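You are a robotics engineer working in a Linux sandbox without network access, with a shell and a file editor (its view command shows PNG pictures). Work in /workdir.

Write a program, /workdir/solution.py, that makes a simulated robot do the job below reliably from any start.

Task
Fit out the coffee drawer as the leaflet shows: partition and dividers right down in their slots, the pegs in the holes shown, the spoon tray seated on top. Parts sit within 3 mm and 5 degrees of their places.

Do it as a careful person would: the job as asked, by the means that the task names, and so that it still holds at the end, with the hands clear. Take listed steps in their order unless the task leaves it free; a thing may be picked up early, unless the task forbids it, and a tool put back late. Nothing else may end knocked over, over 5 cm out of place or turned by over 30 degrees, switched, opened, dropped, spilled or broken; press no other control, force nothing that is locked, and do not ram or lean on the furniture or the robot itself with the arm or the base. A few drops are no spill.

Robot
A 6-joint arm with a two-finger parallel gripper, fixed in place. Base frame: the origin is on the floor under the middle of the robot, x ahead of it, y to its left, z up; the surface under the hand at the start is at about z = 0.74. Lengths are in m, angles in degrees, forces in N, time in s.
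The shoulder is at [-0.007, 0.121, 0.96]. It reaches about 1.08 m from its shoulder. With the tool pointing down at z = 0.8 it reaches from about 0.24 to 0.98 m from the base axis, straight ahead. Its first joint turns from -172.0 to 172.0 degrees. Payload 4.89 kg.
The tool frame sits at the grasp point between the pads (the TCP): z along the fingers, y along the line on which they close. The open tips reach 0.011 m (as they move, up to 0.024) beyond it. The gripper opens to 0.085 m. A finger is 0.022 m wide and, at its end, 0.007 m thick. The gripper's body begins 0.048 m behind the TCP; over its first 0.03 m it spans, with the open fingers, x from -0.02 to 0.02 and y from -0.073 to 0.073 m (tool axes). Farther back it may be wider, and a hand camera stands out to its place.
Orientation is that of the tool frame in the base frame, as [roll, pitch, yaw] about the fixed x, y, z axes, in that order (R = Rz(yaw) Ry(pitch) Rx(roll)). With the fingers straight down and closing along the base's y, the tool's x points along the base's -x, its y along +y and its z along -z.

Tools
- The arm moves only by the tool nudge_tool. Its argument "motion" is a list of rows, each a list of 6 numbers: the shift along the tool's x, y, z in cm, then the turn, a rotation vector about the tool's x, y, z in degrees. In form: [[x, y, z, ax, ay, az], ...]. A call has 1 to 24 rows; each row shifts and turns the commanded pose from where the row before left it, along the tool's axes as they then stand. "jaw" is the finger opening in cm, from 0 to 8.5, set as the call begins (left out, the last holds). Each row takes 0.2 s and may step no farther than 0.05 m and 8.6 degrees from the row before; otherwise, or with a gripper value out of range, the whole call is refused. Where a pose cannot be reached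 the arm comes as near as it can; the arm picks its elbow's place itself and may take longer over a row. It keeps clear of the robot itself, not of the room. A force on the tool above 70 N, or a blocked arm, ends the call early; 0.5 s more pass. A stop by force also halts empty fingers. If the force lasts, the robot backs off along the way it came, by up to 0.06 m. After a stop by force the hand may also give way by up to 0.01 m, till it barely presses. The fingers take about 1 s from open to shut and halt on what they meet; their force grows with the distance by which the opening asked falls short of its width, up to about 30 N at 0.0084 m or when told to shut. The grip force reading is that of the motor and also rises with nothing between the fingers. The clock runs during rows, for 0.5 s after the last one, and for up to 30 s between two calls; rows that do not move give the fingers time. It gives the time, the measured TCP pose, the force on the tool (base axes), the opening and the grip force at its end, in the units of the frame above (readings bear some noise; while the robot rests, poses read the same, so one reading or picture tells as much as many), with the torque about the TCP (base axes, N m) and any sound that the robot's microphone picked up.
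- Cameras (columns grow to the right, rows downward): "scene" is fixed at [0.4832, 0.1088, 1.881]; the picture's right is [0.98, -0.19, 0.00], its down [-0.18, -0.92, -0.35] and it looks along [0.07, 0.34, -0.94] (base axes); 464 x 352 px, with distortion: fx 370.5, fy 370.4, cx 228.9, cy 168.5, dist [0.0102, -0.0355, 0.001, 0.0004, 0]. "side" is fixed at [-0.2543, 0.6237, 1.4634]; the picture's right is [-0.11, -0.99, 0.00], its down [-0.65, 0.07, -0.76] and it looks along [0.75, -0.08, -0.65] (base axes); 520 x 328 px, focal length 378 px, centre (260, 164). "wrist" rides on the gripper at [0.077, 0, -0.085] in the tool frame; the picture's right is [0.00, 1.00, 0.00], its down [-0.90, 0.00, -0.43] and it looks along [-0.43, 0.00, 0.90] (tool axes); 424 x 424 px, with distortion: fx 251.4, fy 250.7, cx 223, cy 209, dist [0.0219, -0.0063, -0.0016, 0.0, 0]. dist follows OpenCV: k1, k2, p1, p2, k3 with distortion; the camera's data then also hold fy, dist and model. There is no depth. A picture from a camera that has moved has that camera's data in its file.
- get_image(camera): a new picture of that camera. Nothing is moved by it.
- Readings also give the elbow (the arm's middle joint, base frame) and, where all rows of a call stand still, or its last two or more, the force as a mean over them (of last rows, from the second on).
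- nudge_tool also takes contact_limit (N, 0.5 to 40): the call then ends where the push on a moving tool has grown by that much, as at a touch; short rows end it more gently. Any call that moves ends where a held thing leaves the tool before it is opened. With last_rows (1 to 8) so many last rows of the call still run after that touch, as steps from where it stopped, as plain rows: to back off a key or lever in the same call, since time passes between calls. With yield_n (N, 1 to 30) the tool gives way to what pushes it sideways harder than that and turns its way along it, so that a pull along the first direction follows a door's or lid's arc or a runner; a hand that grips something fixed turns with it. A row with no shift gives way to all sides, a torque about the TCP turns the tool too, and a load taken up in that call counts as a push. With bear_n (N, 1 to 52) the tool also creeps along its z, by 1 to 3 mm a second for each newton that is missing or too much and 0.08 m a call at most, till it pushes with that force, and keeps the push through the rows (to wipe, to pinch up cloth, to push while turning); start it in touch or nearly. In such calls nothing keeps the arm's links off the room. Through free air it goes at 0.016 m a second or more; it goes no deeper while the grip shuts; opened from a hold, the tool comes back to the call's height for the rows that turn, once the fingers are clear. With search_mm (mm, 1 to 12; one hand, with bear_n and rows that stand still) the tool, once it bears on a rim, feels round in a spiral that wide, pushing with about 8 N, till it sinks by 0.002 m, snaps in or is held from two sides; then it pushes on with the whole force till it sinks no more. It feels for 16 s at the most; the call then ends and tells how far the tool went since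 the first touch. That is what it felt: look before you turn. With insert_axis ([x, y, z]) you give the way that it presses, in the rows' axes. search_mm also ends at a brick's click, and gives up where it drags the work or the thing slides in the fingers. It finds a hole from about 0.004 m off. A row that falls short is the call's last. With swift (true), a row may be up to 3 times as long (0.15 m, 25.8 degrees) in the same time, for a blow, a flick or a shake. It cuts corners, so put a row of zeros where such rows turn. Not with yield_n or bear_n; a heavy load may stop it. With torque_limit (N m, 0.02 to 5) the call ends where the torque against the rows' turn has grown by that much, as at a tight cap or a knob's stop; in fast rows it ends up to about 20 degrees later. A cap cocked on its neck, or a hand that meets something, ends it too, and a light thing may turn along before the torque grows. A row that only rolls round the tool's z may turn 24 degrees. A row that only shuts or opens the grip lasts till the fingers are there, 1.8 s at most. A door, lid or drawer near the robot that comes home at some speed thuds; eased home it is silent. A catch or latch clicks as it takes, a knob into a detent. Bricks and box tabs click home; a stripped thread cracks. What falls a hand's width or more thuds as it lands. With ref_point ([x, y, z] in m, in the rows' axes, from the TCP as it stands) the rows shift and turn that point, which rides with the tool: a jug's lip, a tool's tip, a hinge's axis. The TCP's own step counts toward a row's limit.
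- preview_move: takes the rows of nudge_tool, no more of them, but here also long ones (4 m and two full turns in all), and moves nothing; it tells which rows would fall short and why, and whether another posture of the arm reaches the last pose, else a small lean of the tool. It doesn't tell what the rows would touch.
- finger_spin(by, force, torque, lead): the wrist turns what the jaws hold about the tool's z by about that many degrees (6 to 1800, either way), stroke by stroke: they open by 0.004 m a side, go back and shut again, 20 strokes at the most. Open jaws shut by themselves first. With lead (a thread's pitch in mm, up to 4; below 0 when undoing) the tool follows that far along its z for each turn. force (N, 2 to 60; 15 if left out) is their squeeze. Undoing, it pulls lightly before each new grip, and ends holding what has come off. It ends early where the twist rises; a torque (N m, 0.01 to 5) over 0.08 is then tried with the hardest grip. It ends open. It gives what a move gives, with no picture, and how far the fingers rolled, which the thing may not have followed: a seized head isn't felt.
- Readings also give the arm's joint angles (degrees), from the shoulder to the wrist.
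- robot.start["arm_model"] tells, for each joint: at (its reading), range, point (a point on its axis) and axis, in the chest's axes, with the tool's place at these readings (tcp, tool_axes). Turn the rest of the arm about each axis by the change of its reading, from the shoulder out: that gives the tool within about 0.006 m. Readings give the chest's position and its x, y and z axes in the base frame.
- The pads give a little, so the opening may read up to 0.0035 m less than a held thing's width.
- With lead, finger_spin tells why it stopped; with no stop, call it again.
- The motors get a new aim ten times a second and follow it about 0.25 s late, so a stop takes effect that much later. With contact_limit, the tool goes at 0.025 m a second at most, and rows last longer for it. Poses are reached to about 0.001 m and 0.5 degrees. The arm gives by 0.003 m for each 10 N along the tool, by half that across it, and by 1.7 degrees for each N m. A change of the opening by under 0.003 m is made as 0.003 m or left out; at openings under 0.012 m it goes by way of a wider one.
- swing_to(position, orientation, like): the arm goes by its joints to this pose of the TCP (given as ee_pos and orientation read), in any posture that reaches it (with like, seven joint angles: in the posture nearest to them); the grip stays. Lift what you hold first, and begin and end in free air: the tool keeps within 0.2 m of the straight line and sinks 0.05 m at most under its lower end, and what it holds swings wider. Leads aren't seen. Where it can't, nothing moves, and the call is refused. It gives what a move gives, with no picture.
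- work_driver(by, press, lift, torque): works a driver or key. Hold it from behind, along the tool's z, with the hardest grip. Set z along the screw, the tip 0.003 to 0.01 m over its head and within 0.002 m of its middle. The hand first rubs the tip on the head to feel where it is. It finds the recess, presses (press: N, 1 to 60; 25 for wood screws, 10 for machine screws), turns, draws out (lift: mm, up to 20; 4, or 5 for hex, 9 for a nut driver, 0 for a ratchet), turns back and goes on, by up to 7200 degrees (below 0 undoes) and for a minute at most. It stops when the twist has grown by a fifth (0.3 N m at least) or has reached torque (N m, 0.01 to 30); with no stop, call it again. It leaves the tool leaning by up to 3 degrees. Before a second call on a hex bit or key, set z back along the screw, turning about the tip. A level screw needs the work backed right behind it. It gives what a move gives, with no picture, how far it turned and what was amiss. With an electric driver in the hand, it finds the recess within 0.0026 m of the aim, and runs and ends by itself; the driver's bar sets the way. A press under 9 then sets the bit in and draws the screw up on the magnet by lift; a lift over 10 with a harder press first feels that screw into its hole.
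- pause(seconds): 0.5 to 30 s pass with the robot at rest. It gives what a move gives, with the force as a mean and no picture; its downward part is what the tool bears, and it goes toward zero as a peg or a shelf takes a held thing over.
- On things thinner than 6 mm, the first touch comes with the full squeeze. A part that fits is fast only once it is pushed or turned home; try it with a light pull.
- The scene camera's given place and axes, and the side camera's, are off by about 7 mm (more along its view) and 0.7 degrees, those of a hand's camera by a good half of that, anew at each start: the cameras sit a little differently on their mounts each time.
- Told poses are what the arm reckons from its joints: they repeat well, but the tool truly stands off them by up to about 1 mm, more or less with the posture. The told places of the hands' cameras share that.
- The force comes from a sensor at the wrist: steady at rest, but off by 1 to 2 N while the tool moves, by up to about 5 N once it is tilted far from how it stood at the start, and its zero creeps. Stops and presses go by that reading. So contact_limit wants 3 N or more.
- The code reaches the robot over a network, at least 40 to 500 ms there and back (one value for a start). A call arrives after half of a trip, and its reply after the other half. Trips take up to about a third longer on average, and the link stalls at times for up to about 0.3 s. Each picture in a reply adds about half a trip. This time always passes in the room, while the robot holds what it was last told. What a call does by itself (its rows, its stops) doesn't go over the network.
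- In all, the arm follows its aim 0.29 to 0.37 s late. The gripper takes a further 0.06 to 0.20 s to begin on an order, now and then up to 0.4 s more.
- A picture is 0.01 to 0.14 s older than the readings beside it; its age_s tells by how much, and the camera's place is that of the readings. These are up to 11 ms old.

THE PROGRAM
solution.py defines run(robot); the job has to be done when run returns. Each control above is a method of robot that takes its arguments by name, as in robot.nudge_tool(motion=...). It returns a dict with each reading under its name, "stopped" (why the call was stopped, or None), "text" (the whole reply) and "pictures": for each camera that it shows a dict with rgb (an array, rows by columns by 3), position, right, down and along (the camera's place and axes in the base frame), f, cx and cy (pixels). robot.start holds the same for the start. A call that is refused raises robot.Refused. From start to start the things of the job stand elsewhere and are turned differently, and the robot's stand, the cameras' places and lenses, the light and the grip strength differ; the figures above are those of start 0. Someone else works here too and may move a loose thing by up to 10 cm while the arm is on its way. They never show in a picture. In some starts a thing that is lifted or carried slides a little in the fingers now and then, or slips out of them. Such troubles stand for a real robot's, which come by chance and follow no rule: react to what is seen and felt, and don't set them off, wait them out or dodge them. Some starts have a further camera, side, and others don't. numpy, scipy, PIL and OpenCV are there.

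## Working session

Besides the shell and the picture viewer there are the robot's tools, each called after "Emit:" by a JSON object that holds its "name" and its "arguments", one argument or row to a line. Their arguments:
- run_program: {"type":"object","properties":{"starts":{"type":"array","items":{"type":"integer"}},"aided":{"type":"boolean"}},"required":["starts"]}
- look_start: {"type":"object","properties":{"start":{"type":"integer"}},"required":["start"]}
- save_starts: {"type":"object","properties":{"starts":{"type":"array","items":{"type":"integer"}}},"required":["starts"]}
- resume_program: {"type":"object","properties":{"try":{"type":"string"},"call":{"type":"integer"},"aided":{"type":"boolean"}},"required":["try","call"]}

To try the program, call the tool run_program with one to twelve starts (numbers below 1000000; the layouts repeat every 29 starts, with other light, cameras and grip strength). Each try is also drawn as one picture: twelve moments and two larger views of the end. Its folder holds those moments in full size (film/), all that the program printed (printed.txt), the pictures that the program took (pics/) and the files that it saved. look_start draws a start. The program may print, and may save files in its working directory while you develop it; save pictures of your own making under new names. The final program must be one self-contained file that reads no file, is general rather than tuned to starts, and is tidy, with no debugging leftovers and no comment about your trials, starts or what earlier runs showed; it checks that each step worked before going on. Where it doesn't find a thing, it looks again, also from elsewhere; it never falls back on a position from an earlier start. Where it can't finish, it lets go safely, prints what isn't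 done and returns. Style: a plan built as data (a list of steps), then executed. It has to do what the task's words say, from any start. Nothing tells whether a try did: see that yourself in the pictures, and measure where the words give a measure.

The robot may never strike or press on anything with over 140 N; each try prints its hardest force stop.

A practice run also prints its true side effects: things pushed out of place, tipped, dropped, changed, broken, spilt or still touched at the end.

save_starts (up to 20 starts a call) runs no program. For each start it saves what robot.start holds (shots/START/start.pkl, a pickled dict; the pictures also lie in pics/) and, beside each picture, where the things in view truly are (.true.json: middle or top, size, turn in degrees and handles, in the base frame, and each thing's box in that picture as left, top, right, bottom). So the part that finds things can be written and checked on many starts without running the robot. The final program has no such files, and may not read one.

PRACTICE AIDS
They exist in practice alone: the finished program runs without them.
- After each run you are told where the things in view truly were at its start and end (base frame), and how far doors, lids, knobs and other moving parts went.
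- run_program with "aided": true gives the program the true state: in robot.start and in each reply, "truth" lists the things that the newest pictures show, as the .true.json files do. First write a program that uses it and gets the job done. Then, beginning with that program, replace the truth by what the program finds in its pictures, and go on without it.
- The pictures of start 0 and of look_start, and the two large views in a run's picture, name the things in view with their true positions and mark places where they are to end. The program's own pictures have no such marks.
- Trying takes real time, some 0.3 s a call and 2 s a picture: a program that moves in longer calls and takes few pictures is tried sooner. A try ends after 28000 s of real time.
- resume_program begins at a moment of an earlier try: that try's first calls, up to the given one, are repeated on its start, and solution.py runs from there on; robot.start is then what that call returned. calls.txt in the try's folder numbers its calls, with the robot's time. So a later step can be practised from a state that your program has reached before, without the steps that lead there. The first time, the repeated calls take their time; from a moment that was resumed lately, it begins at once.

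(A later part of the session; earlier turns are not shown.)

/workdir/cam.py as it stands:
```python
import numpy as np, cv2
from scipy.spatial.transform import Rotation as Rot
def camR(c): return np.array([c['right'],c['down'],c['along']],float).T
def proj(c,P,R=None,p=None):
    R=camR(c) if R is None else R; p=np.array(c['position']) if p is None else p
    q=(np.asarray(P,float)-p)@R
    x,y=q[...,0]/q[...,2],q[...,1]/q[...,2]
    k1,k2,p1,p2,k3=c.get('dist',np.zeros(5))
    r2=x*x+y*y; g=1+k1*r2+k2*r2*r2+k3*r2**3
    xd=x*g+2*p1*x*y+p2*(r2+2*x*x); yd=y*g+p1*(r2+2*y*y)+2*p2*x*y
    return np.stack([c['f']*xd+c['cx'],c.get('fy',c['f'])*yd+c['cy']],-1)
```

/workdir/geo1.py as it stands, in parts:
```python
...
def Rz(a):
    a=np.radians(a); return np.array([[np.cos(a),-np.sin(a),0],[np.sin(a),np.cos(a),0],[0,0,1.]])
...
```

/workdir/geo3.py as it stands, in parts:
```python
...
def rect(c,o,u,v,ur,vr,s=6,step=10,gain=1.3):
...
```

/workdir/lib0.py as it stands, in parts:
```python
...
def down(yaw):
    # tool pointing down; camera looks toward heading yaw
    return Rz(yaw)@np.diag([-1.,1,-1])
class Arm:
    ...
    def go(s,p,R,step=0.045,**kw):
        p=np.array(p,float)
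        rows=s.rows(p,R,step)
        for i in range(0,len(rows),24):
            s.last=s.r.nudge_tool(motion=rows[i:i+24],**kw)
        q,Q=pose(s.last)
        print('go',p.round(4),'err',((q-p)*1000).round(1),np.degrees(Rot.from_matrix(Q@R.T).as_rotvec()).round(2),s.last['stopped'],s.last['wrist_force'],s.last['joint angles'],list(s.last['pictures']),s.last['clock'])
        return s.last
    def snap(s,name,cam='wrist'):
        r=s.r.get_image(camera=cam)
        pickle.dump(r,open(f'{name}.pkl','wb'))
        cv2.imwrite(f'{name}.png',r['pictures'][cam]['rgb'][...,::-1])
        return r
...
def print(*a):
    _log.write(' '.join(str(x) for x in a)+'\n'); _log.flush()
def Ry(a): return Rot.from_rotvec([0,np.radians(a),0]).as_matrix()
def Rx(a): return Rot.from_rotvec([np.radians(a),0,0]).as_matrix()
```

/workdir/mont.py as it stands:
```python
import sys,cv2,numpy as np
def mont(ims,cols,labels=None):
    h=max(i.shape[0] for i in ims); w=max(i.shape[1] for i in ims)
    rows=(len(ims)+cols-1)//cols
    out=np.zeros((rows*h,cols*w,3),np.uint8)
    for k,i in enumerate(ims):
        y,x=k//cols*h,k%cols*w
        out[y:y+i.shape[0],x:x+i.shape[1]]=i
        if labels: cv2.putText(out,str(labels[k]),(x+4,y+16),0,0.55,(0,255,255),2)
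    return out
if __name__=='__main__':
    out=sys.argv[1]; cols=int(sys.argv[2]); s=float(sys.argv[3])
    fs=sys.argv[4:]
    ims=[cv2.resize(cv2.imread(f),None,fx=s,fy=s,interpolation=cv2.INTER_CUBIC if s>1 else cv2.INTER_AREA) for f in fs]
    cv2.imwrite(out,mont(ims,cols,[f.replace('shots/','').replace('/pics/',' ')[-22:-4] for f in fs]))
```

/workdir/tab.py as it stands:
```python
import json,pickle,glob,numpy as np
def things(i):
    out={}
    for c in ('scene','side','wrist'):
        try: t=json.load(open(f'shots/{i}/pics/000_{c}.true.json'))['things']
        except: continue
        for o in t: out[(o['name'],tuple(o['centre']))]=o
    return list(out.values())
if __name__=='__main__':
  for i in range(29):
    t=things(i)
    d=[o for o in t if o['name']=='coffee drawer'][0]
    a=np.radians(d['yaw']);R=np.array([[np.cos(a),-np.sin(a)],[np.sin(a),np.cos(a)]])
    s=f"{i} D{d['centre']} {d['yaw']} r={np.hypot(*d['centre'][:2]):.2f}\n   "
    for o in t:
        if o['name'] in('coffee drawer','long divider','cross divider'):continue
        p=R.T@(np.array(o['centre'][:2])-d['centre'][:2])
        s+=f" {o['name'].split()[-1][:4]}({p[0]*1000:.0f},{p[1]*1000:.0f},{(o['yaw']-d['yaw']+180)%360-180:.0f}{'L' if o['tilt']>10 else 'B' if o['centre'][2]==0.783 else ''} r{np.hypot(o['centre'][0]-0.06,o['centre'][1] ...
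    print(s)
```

View /workdir/v/a.png

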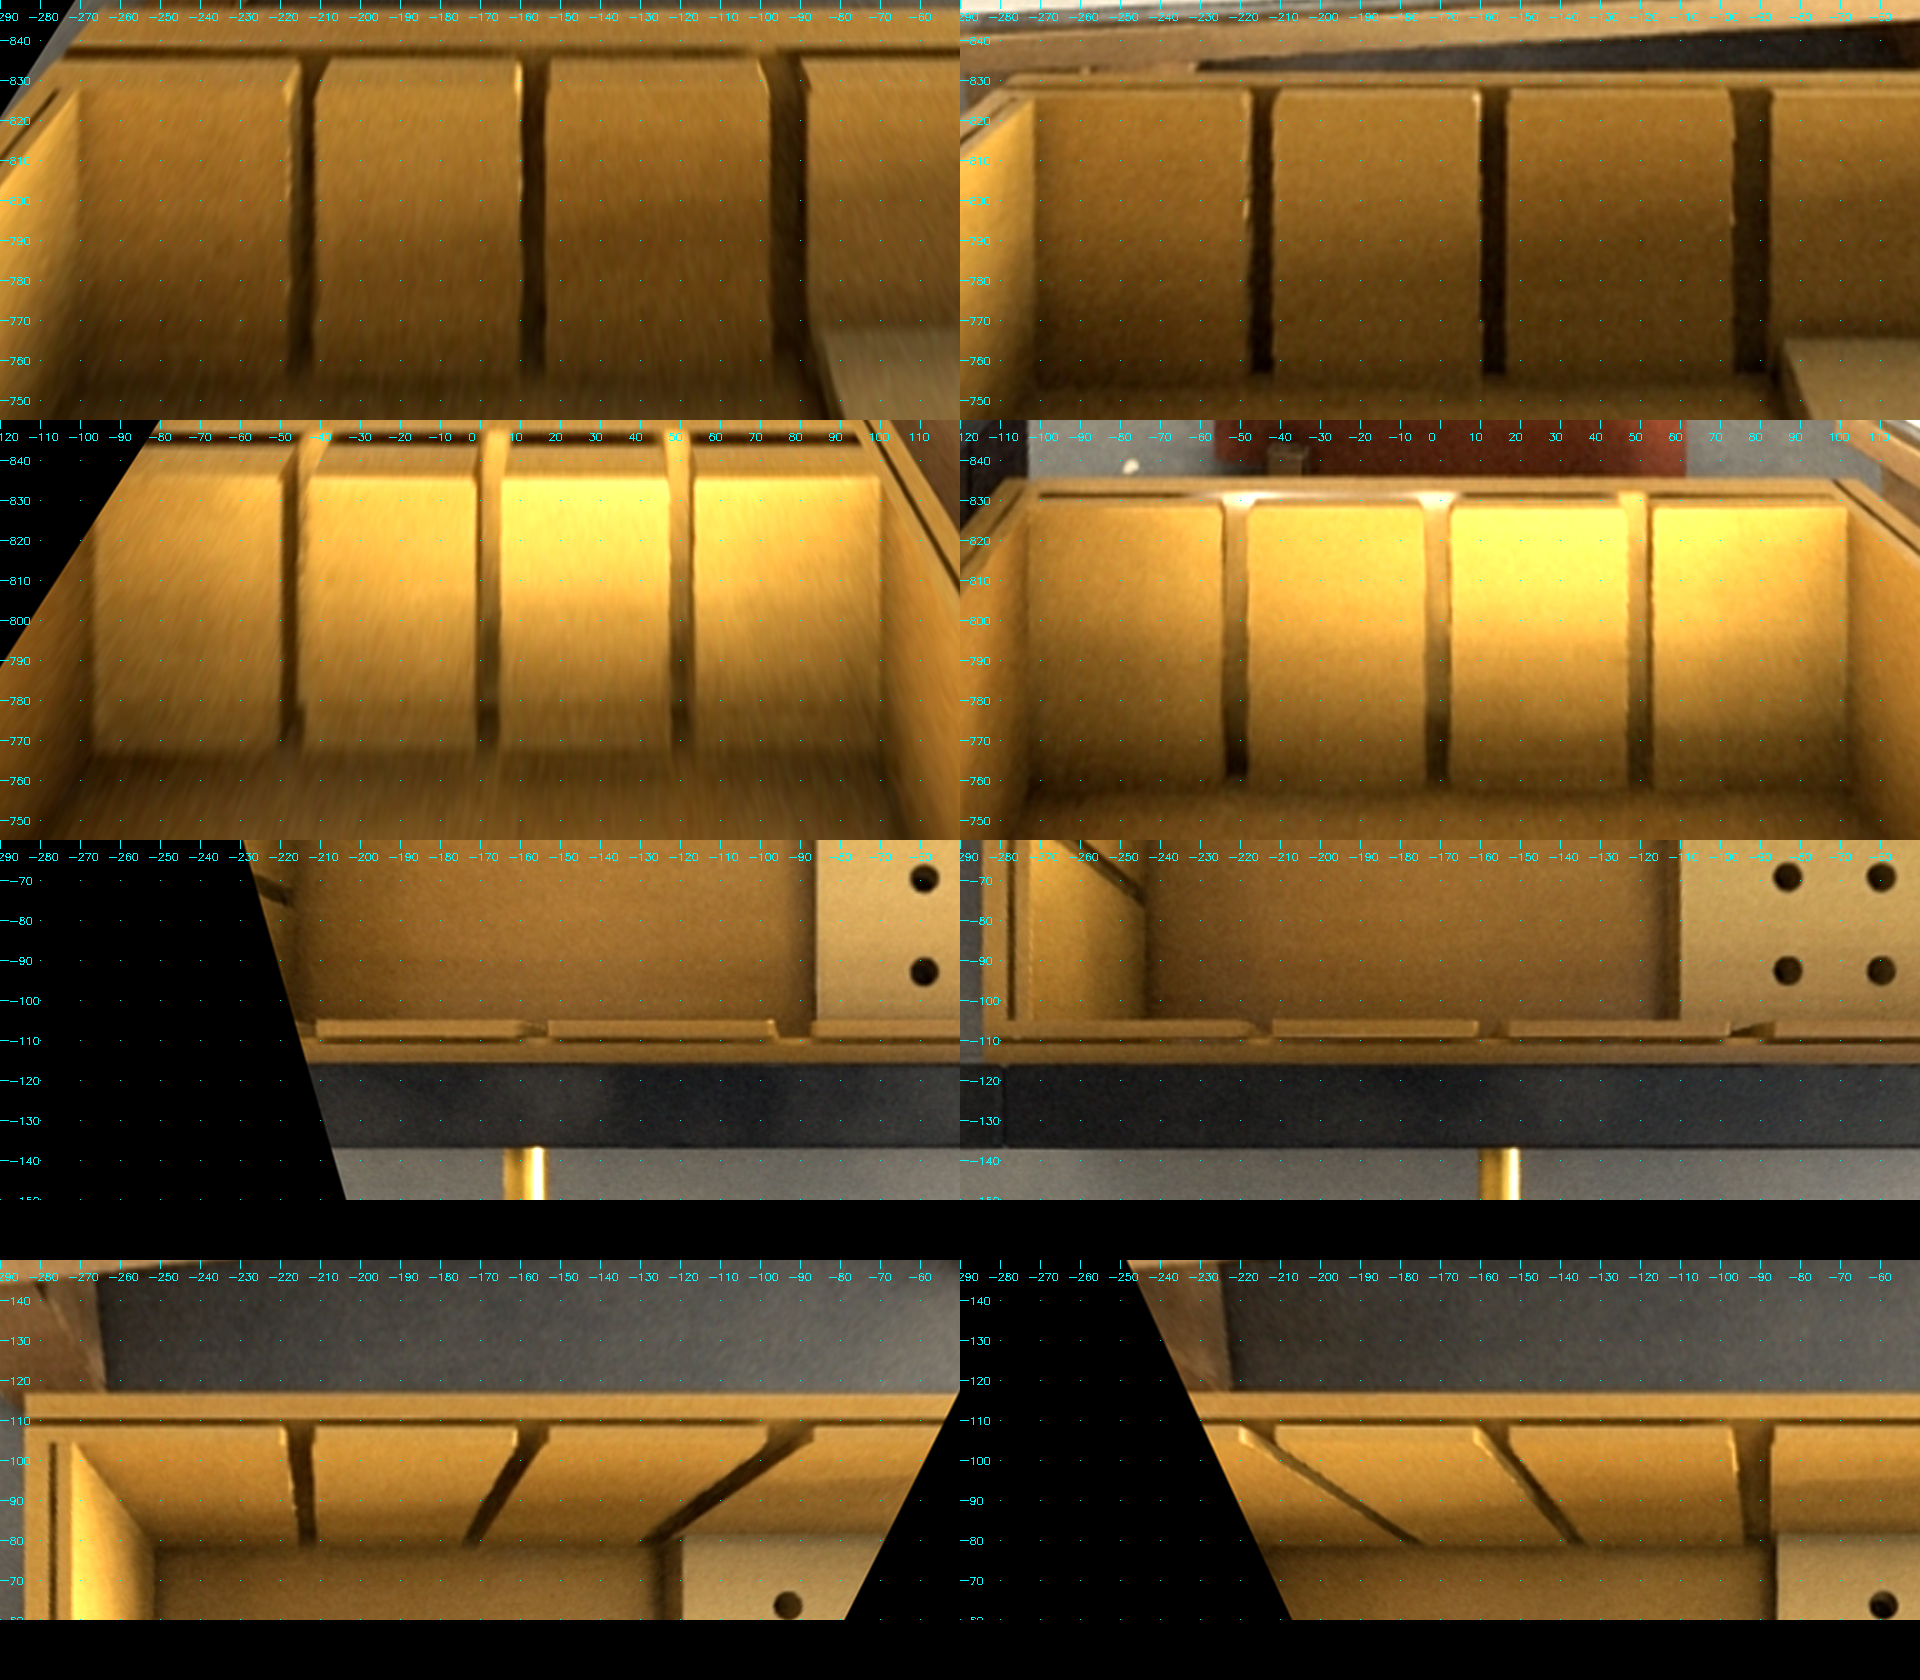

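```bash
cd /workdir
cat > body.py <<'E'
def run(robot):
    a=Arm(robot)
    tr=robot.start['truth']
    k=[0]
    def view(target,h,tilt,dist,name='v',roll=0,off=-0.15):
        R=down(h)@Ry(-tilt)@Rx(roll)
        dirn=R@np.array([off,0,1]); dirn/=np.linalg.norm(dirn)
        cam=np.array(target)-dirn*dist
        a.go(cam-R@np.array([0.077,0,-0.085]),R); a.snap(f'{name}{k[0]:02d}'); k[0]+=1
    C=[0.683,0.229,0.79]
    view(C,-10,0,0.3); view(C,80,0,0.25)
    view([0.668,0.141,0.79],80,35,0.22)
    view([0.68,0.212,0.79],80,15,0.2)
    view(C,-10,0,0.22)
    view([0.699,0.318,0.79],-100,0,0.25)
    view([0.699,0.318,0.77],-100,40,0.17)
    view([0.699,0.318,0.77],-100,55,0.19)
    a.go([0.6,0.1,1.05],down(-40))
    T=[0.746,-0.627,0.75]
    view([0.68,-0.52,0.76],-40,10,0.35)
    view(T,-8,20,0.22)
    view(T,-60,25,0.22)
    view(T,-98,30,0.25)
    a.go([0.5,-0.62,1.0],down(-8)@Ry(-50))
    view(T,-8,55,0.2,off=-0.35)
    view([0.543,-0.501,0.77],-8,60,0.18,off=-0.3)
    a.go([0.5,-0.55,1.0],down(-8)@Ry(-30))
    view([0.781,-0.492,0.75],-2,10,0.2)
    view([0.781,-0.492,0.75],-92,0,0.2)
E
cat lib0.py body.py > solution.py
```

```text
(no output)
```

Emit:
{"name": "run_program", "arguments": {
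  "starts": [22],
  "aided": true
}}

```text
start 22: the program ran to its end; ended at 45 s after 35 calls; force stops 0; side effects: none; picture: runs/007_start22/film.png
truly, at the start (base frame, m): coffee drawer middle [0.628, -0.174, 0.793], turned -89.0 degrees; drawer partition middle [0.668, 0.141, 0.781], turned -10.0 degrees; long divider middle [0.674, 0.176, 0.771], turned -10.0 degrees; long divider middle [0.68, 0.212, 0.771], turned -10.0 degrees; cross divider middle [0.686, 0.247, 0.771], turned -10.0 degrees; cross divider middle [0.692, 0.282, 0.771], turned -10.0 degrees; cross divider middle [0.699, 0.318, 0.771], turned -10.0 degrees; saucer peg middle [0.543, -0.501, 0.774], turned 103.0 degrees; saucer peg middle [0.638, -0.509, 0.774], turned -12.0 degrees; saucer peg middle [0.701, -0.486, 0.774], turned 102.0 degrees; saucer peg middle [0.781, -0.492, 0.751], turned -2.0 degrees; spoon tray middle [0.746, -0.627, 0.754], turned -8.0 degrees; slotted divider holder middle [0.683, 0.229, 0.75], turned -100.0 degrees
truly, at the end (base frame, m): coffee drawer middle [0.628, -0.174, 0.793], turned -89.0 degrees; drawer partition middle [0.668, 0.141, 0.781], turned -10.0 degrees; long divider middle [0.674, 0.176, 0.771], turned -10.0 degrees; long divider middle [0.68, 0.212, 0.771], turned -10.0 degrees; cross divider middle [0.686, 0.247, 0.771], turned -10.0 degrees; cross divider middle [0.692, 0.282, 0.771], turned -10.0 degrees; cross divider middle [0.699, 0.318, 0.771], turned -10.0 degrees; saucer peg middle [0.543, -0.501, 0.774], turned 103.0 degrees; saucer peg middle [0.638, -0.509, 0.774], turned -12.0 degrees; saucer peg middle [0.701, -0.486, 0.774], turned 102.0 degrees; saucer peg middle [0.781, -0.492, 0.751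], turned -2.0 degrees; spoon tray middle [0.746, -0.627, 0.754], turned -8.0 degrees; drilled peg block middle [0.719, -0.43, 0.75], turned -86.0 degrees; leaflet middle [0.938, -0.125, 0.949], turned -82.0 degrees
```

```bash
cd /workdir/runs/007_start22; python3 ../../mont.py ../../v/a.png 4 1.1 v??.png
```

```text
(no output)
```

View /workdir/v/a.png

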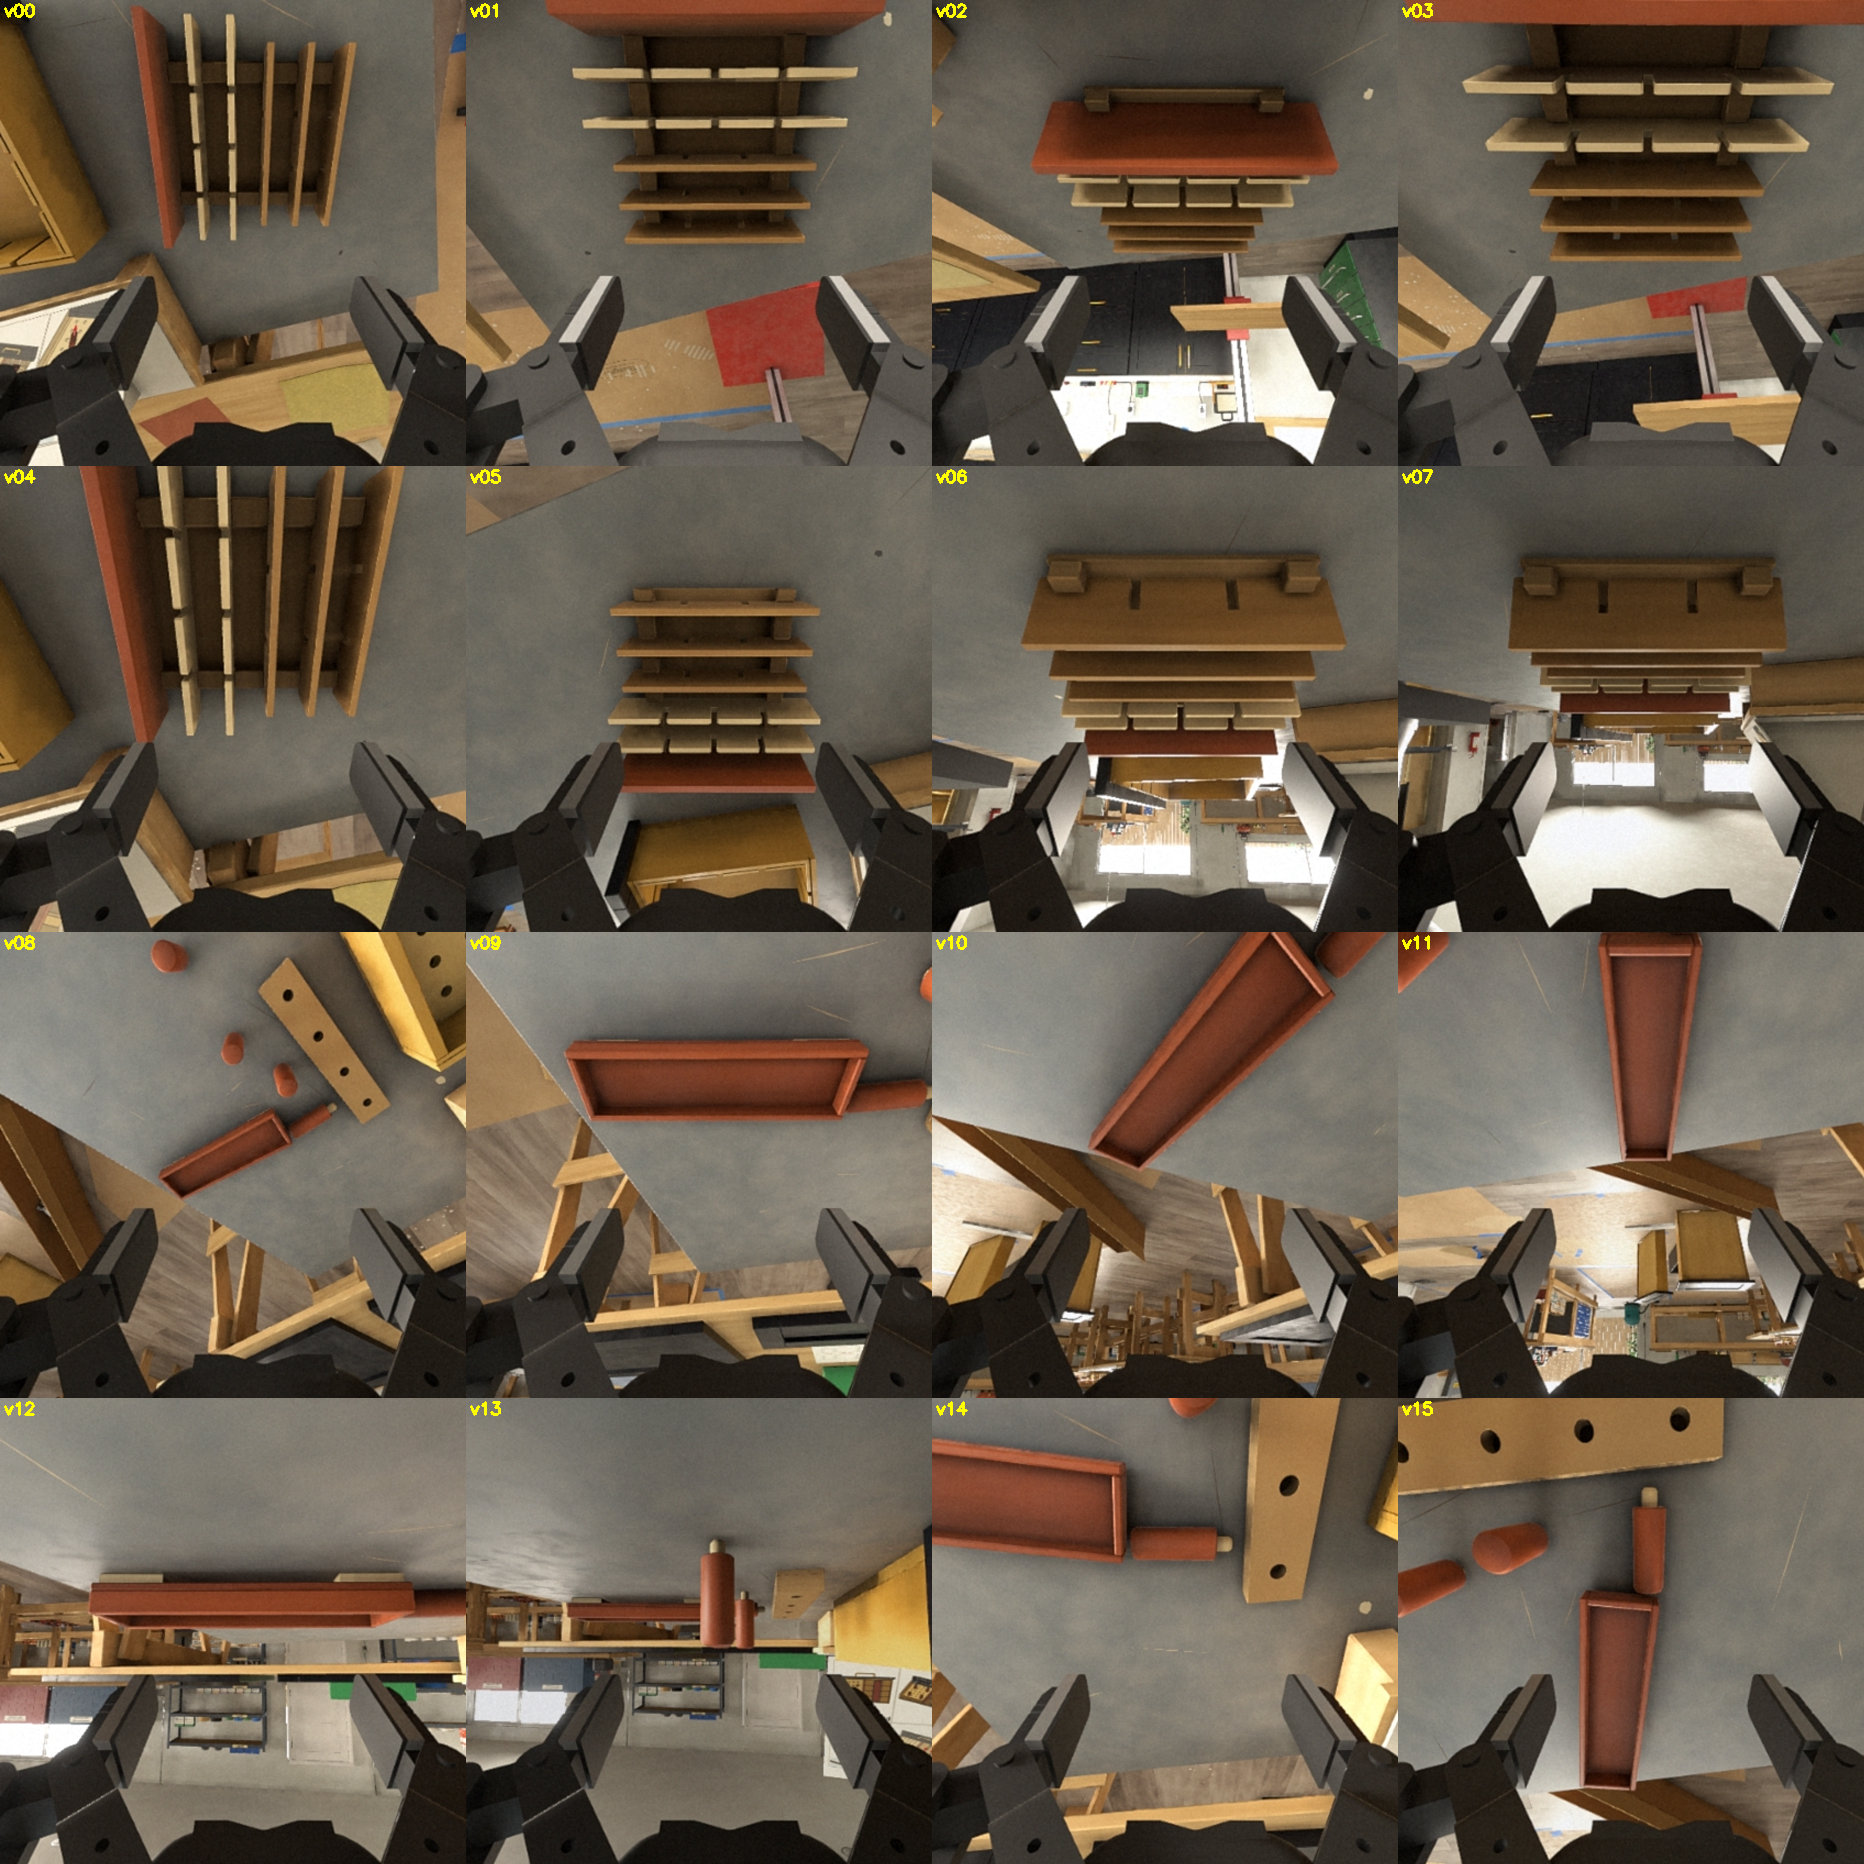

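```bash
cd /workdir; cat > geo4.py <<'E'
import geo3
from geo3 import *
V2=[pickle.load(open(f,'rb'))['pictures']['wrist'] for f in sorted(glob.glob('runs/007_start22/v??.pkl'))]
def fr(x,y,yaw): geo3.O=np.array([x,y,0]); geo3.RD=Rz(yaw)
if __name__=='__main__':
    fr(0.6985,0.318,-9.8)
    ims=[rect(V2[k],(0,3,0),(1,0,0),(0,0,1),(-115,115),(735,805),s=4,gain=1.8) for k in (6,7)]
    fr(0.674,0.176,-9.8)
    ims+=[rect(V2[k],(0,0,796),(1,0,0),(0,1,0),(-115,115),(-15,55),s=4,gain=1.2) for k in (1,3)]
    fr(0.746,-0.627,-8+90)
    ims+=[rect(V2[12],(0,d,0),(1,0,0),(0,0,1),(-115,115),(725,785),s=4,gain=1.5) for d in (28,25)]
    ims+=[rect(V2[k],(0,0,768),(1,0,0),(0,1,0),(-115,115),(-40,40),s=4,gain=1.5) for k in (9,11)]
    fr(0.543,-0.501,82)
    ims+=[rect(V2[13],(0,0,0),(0,0,1),(1,0,0),(730,825),(-20,20),s=8,gain=1.2)]
    fr(0.781,-0.492,88)
    ims+=[rect(V2[14],(0,0,751),(1,0,0),(0,1,0),(-45,45),(-20,20),s=8,gain=1.2)]
    cv2.imwrite('v/a.png',mont(ims,2))
E
python3 geo4.py
```

```text
(no output)
```

View /workdir/v/a.png

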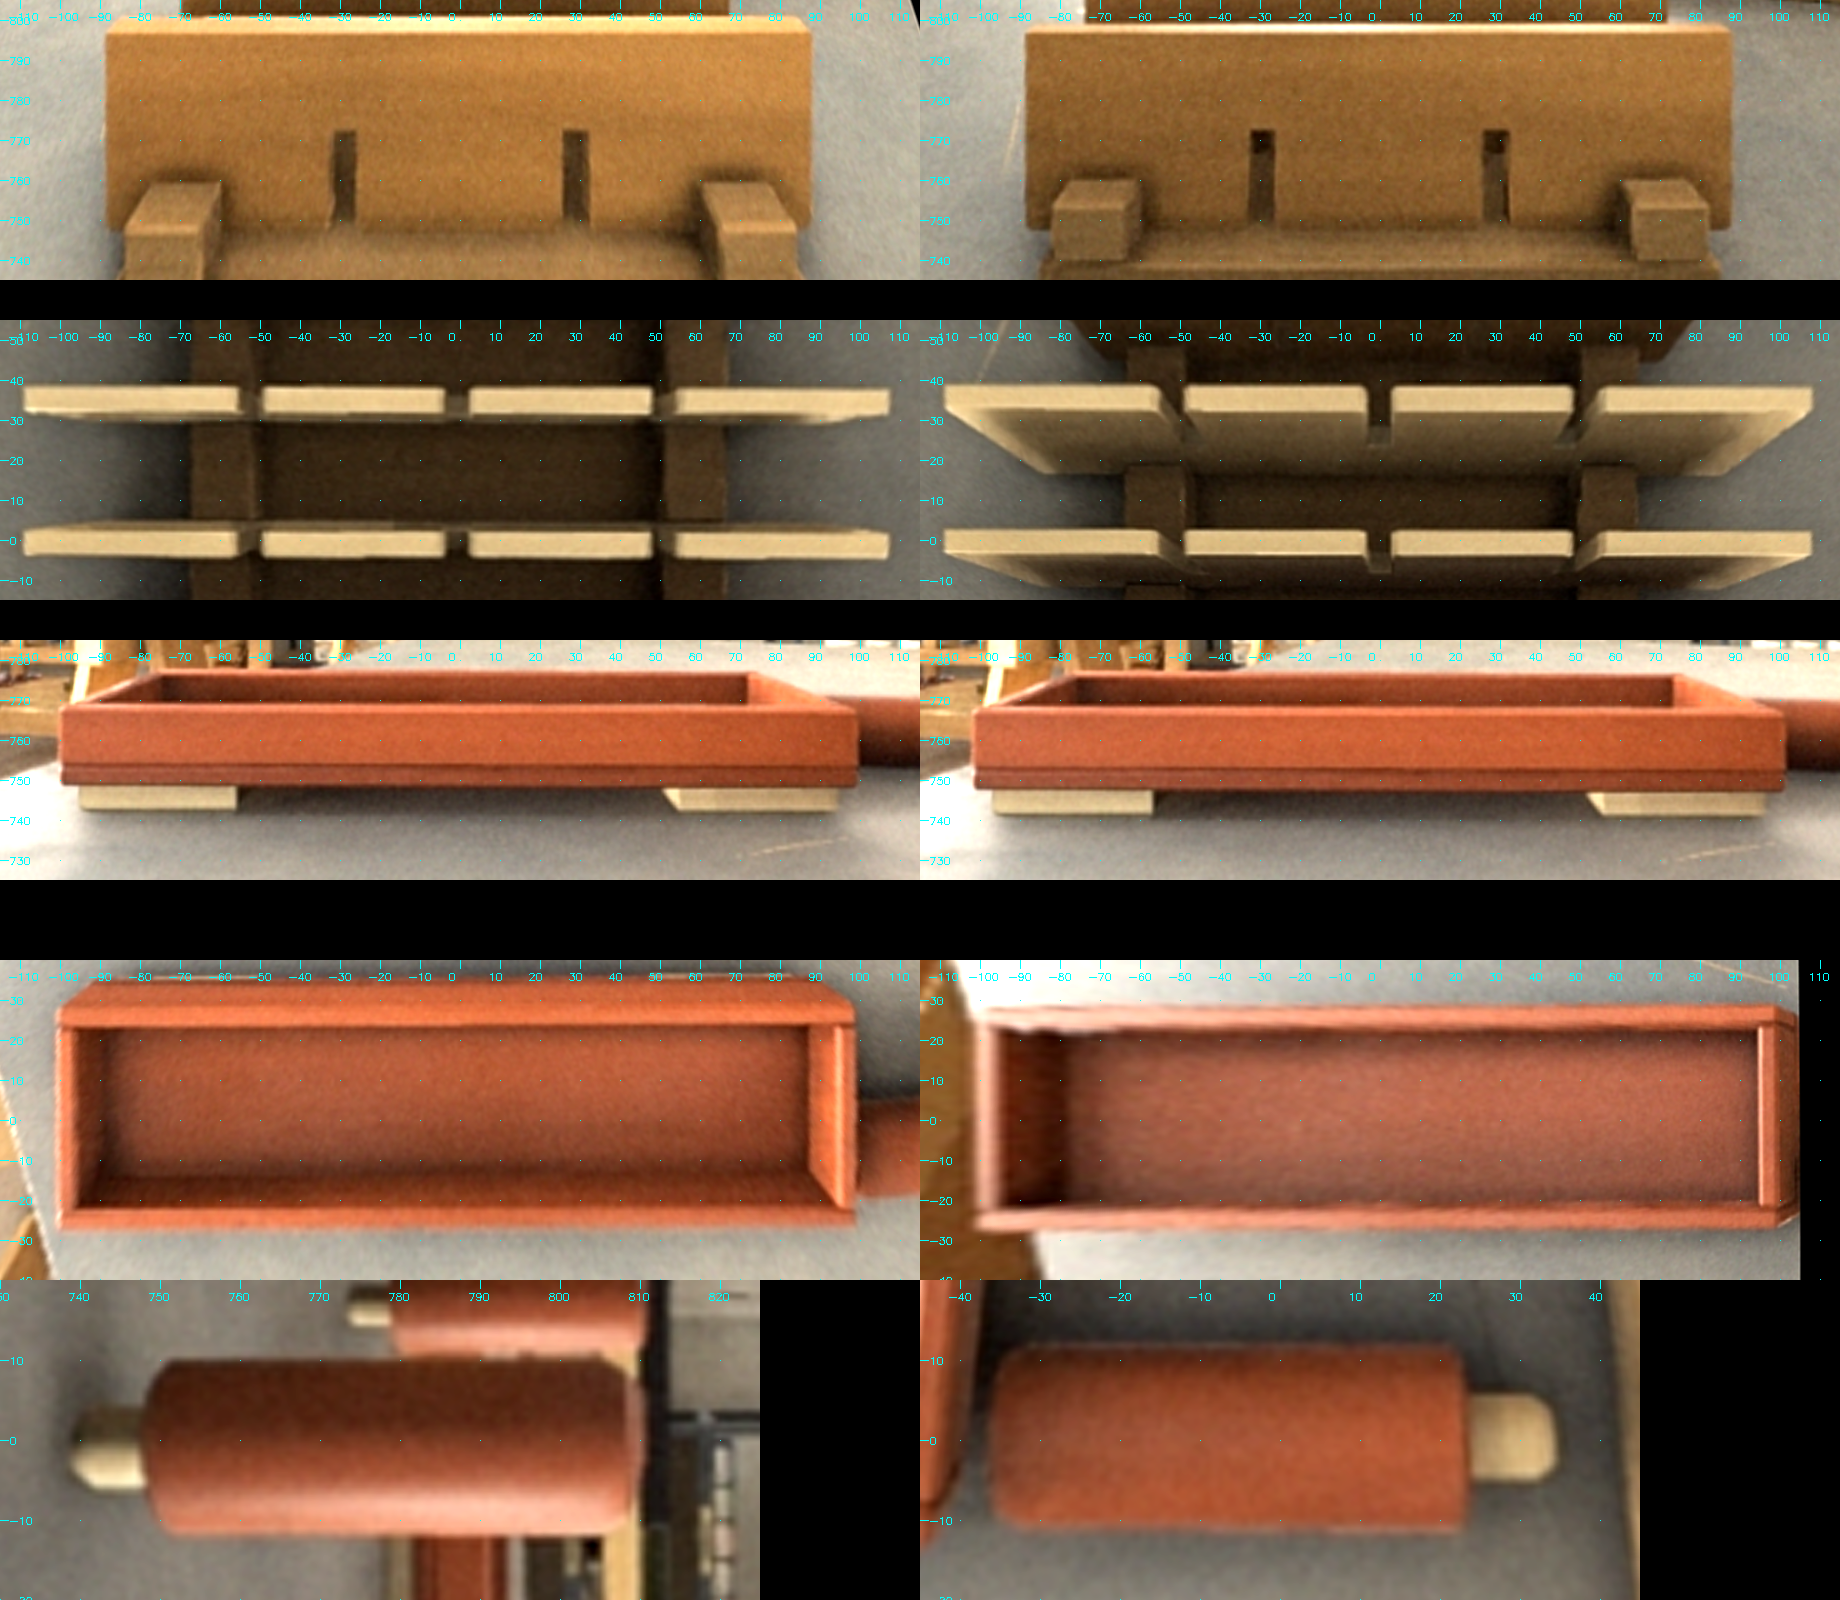

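```bash
cd /workdir
cat > col.py <<'E'
import pickle,numpy as np,cv2
from cam import *
from tab import things
from mont import mont
def Rz(a):
    a=np.radians(a); return np.array([[np.cos(a),-np.sin(a),0],[np.sin(a),np.cos(a),0],[0,0,1.]])
ims=[];lf=[]
for i in range(29):
    s=pickle.load(open(f'shots/{i}/start.pkl','rb')); t=things(i)
    d=[o for o in t if o['name']=='coffee drawer'][0]; R=Rz(d['yaw']); O=np.r_[d['centre'][:2],0]+R@[0.0927,0.027,0]
    c=s['pictures']['scene']
    X,Y=np.meshgrid(np.arange(-0.85,0.65,0.004),np.arange(0.5,-0.6,-0.004))
    px=proj(c,np.stack([X,Y,0*X+0.74],-1)@R.T+O).astype(np.float32)
    im=cv2.remap(c['rgb'][...,::-1].copy(),px[...,0],px[...,1],cv2.INTER_LINEAR)
    b=R.T@(np.array([0.06,0,0])-O); cv2.circle(im,(int((b[0]+0.85)/0.004),int((0.5-b[1])/0.004)),5,(0,255,0),-1)
    ims.append(im)
    L=[o for o in t if o['name']=='leaflet']
    if L:
        L=L[0]; best=None
        for cn in ('side','scene'):
            c=s['pictures'][cn]; RL=Rz(L['yaw']); up=RL@[0,np.cos(np.radians(54)),np.sin(np.radians(54))]
            U,Vv=np.meshgrid(np.arange(-0.22,0.22,0.0012),np.arange(0.0,-0.17,-0.0012))
            px=proj(c,np.array(L['centre'])+U[...,None]*RL[:,0]+Vv[...,None]*up).astype(np.float32)
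            lf.append((f'{i}{cn}',cv2.remap(c['rgb'][...,::-1].copy(),px[...,0],px[...,1],cv2.INTER_CUBIC)))
    print(i,b[:2].round(2),[((R.T@(np.array(o['centre'])-O))[:2].round(3),(o['yaw']-d['yaw'])) for o in t if o['name']=='leaflet'],end='; ')
cv2.imwrite('v/a.png',mont(ims,5,list(range(29))))
cv2.imwrite('v/b.png',mont([l[1] for l in lf],5,[l[0] for l in lf]))
E
python3 col.py
```

```text
0 [-0.13 -0.71] [(array([-0.133,  0.285]), 7.0)]; 1 [-0.19 -0.68] []; 2 [-0.09 -0.6 ] []; 3 [-0.24 -0.61] []; 4 [-0.17 -0.61] [(array([-0.105,  0.282]), 3.0)]; 5 [-0.18 -0.68] []; 6 [-0.24 -0.61] [(array([-0.093,  0.253]), 0.0)]; 7 [-0.09 -0.65] [(array([-0.126,  0.245]), 9.0)]; 8 [-0.16 -0.65] []; 9 [-0.36 -0.63] []; 10 [-0.21 -0.74] []; 11 [-0.21 -0.74] []; 12 [-0.24 -0.71] []; 13 [-0.18 -0.73] []; 14 [-0.3 -0.7] []; 15 [-0.18 -0.75] []; 16 [-0.16 -0.69] []; 17 [-0.2  -0.64] []; 18 [-0.18 -0.72] []; 19 [-0.09 -0.71] []; 20 [-0.17 -0.65] [(array([-0.105,  0.249]), 3.0)]; 21 [-0.25 -0.63] []; 22 [-0.28 -0.59] []; 23 [-0.24 -0.68] []; 24 [-0.13 -0.72] [(array([-0.134,  0.279]), 10.0)]; 25 [-0.2  -0.64] []; 26 [-0.17 -0.68] []; 27 [-0.16 -0.65] [(array([-0.119,  0.239]), 4.0)]; 28 [-0.2 -0.6] []; 
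```

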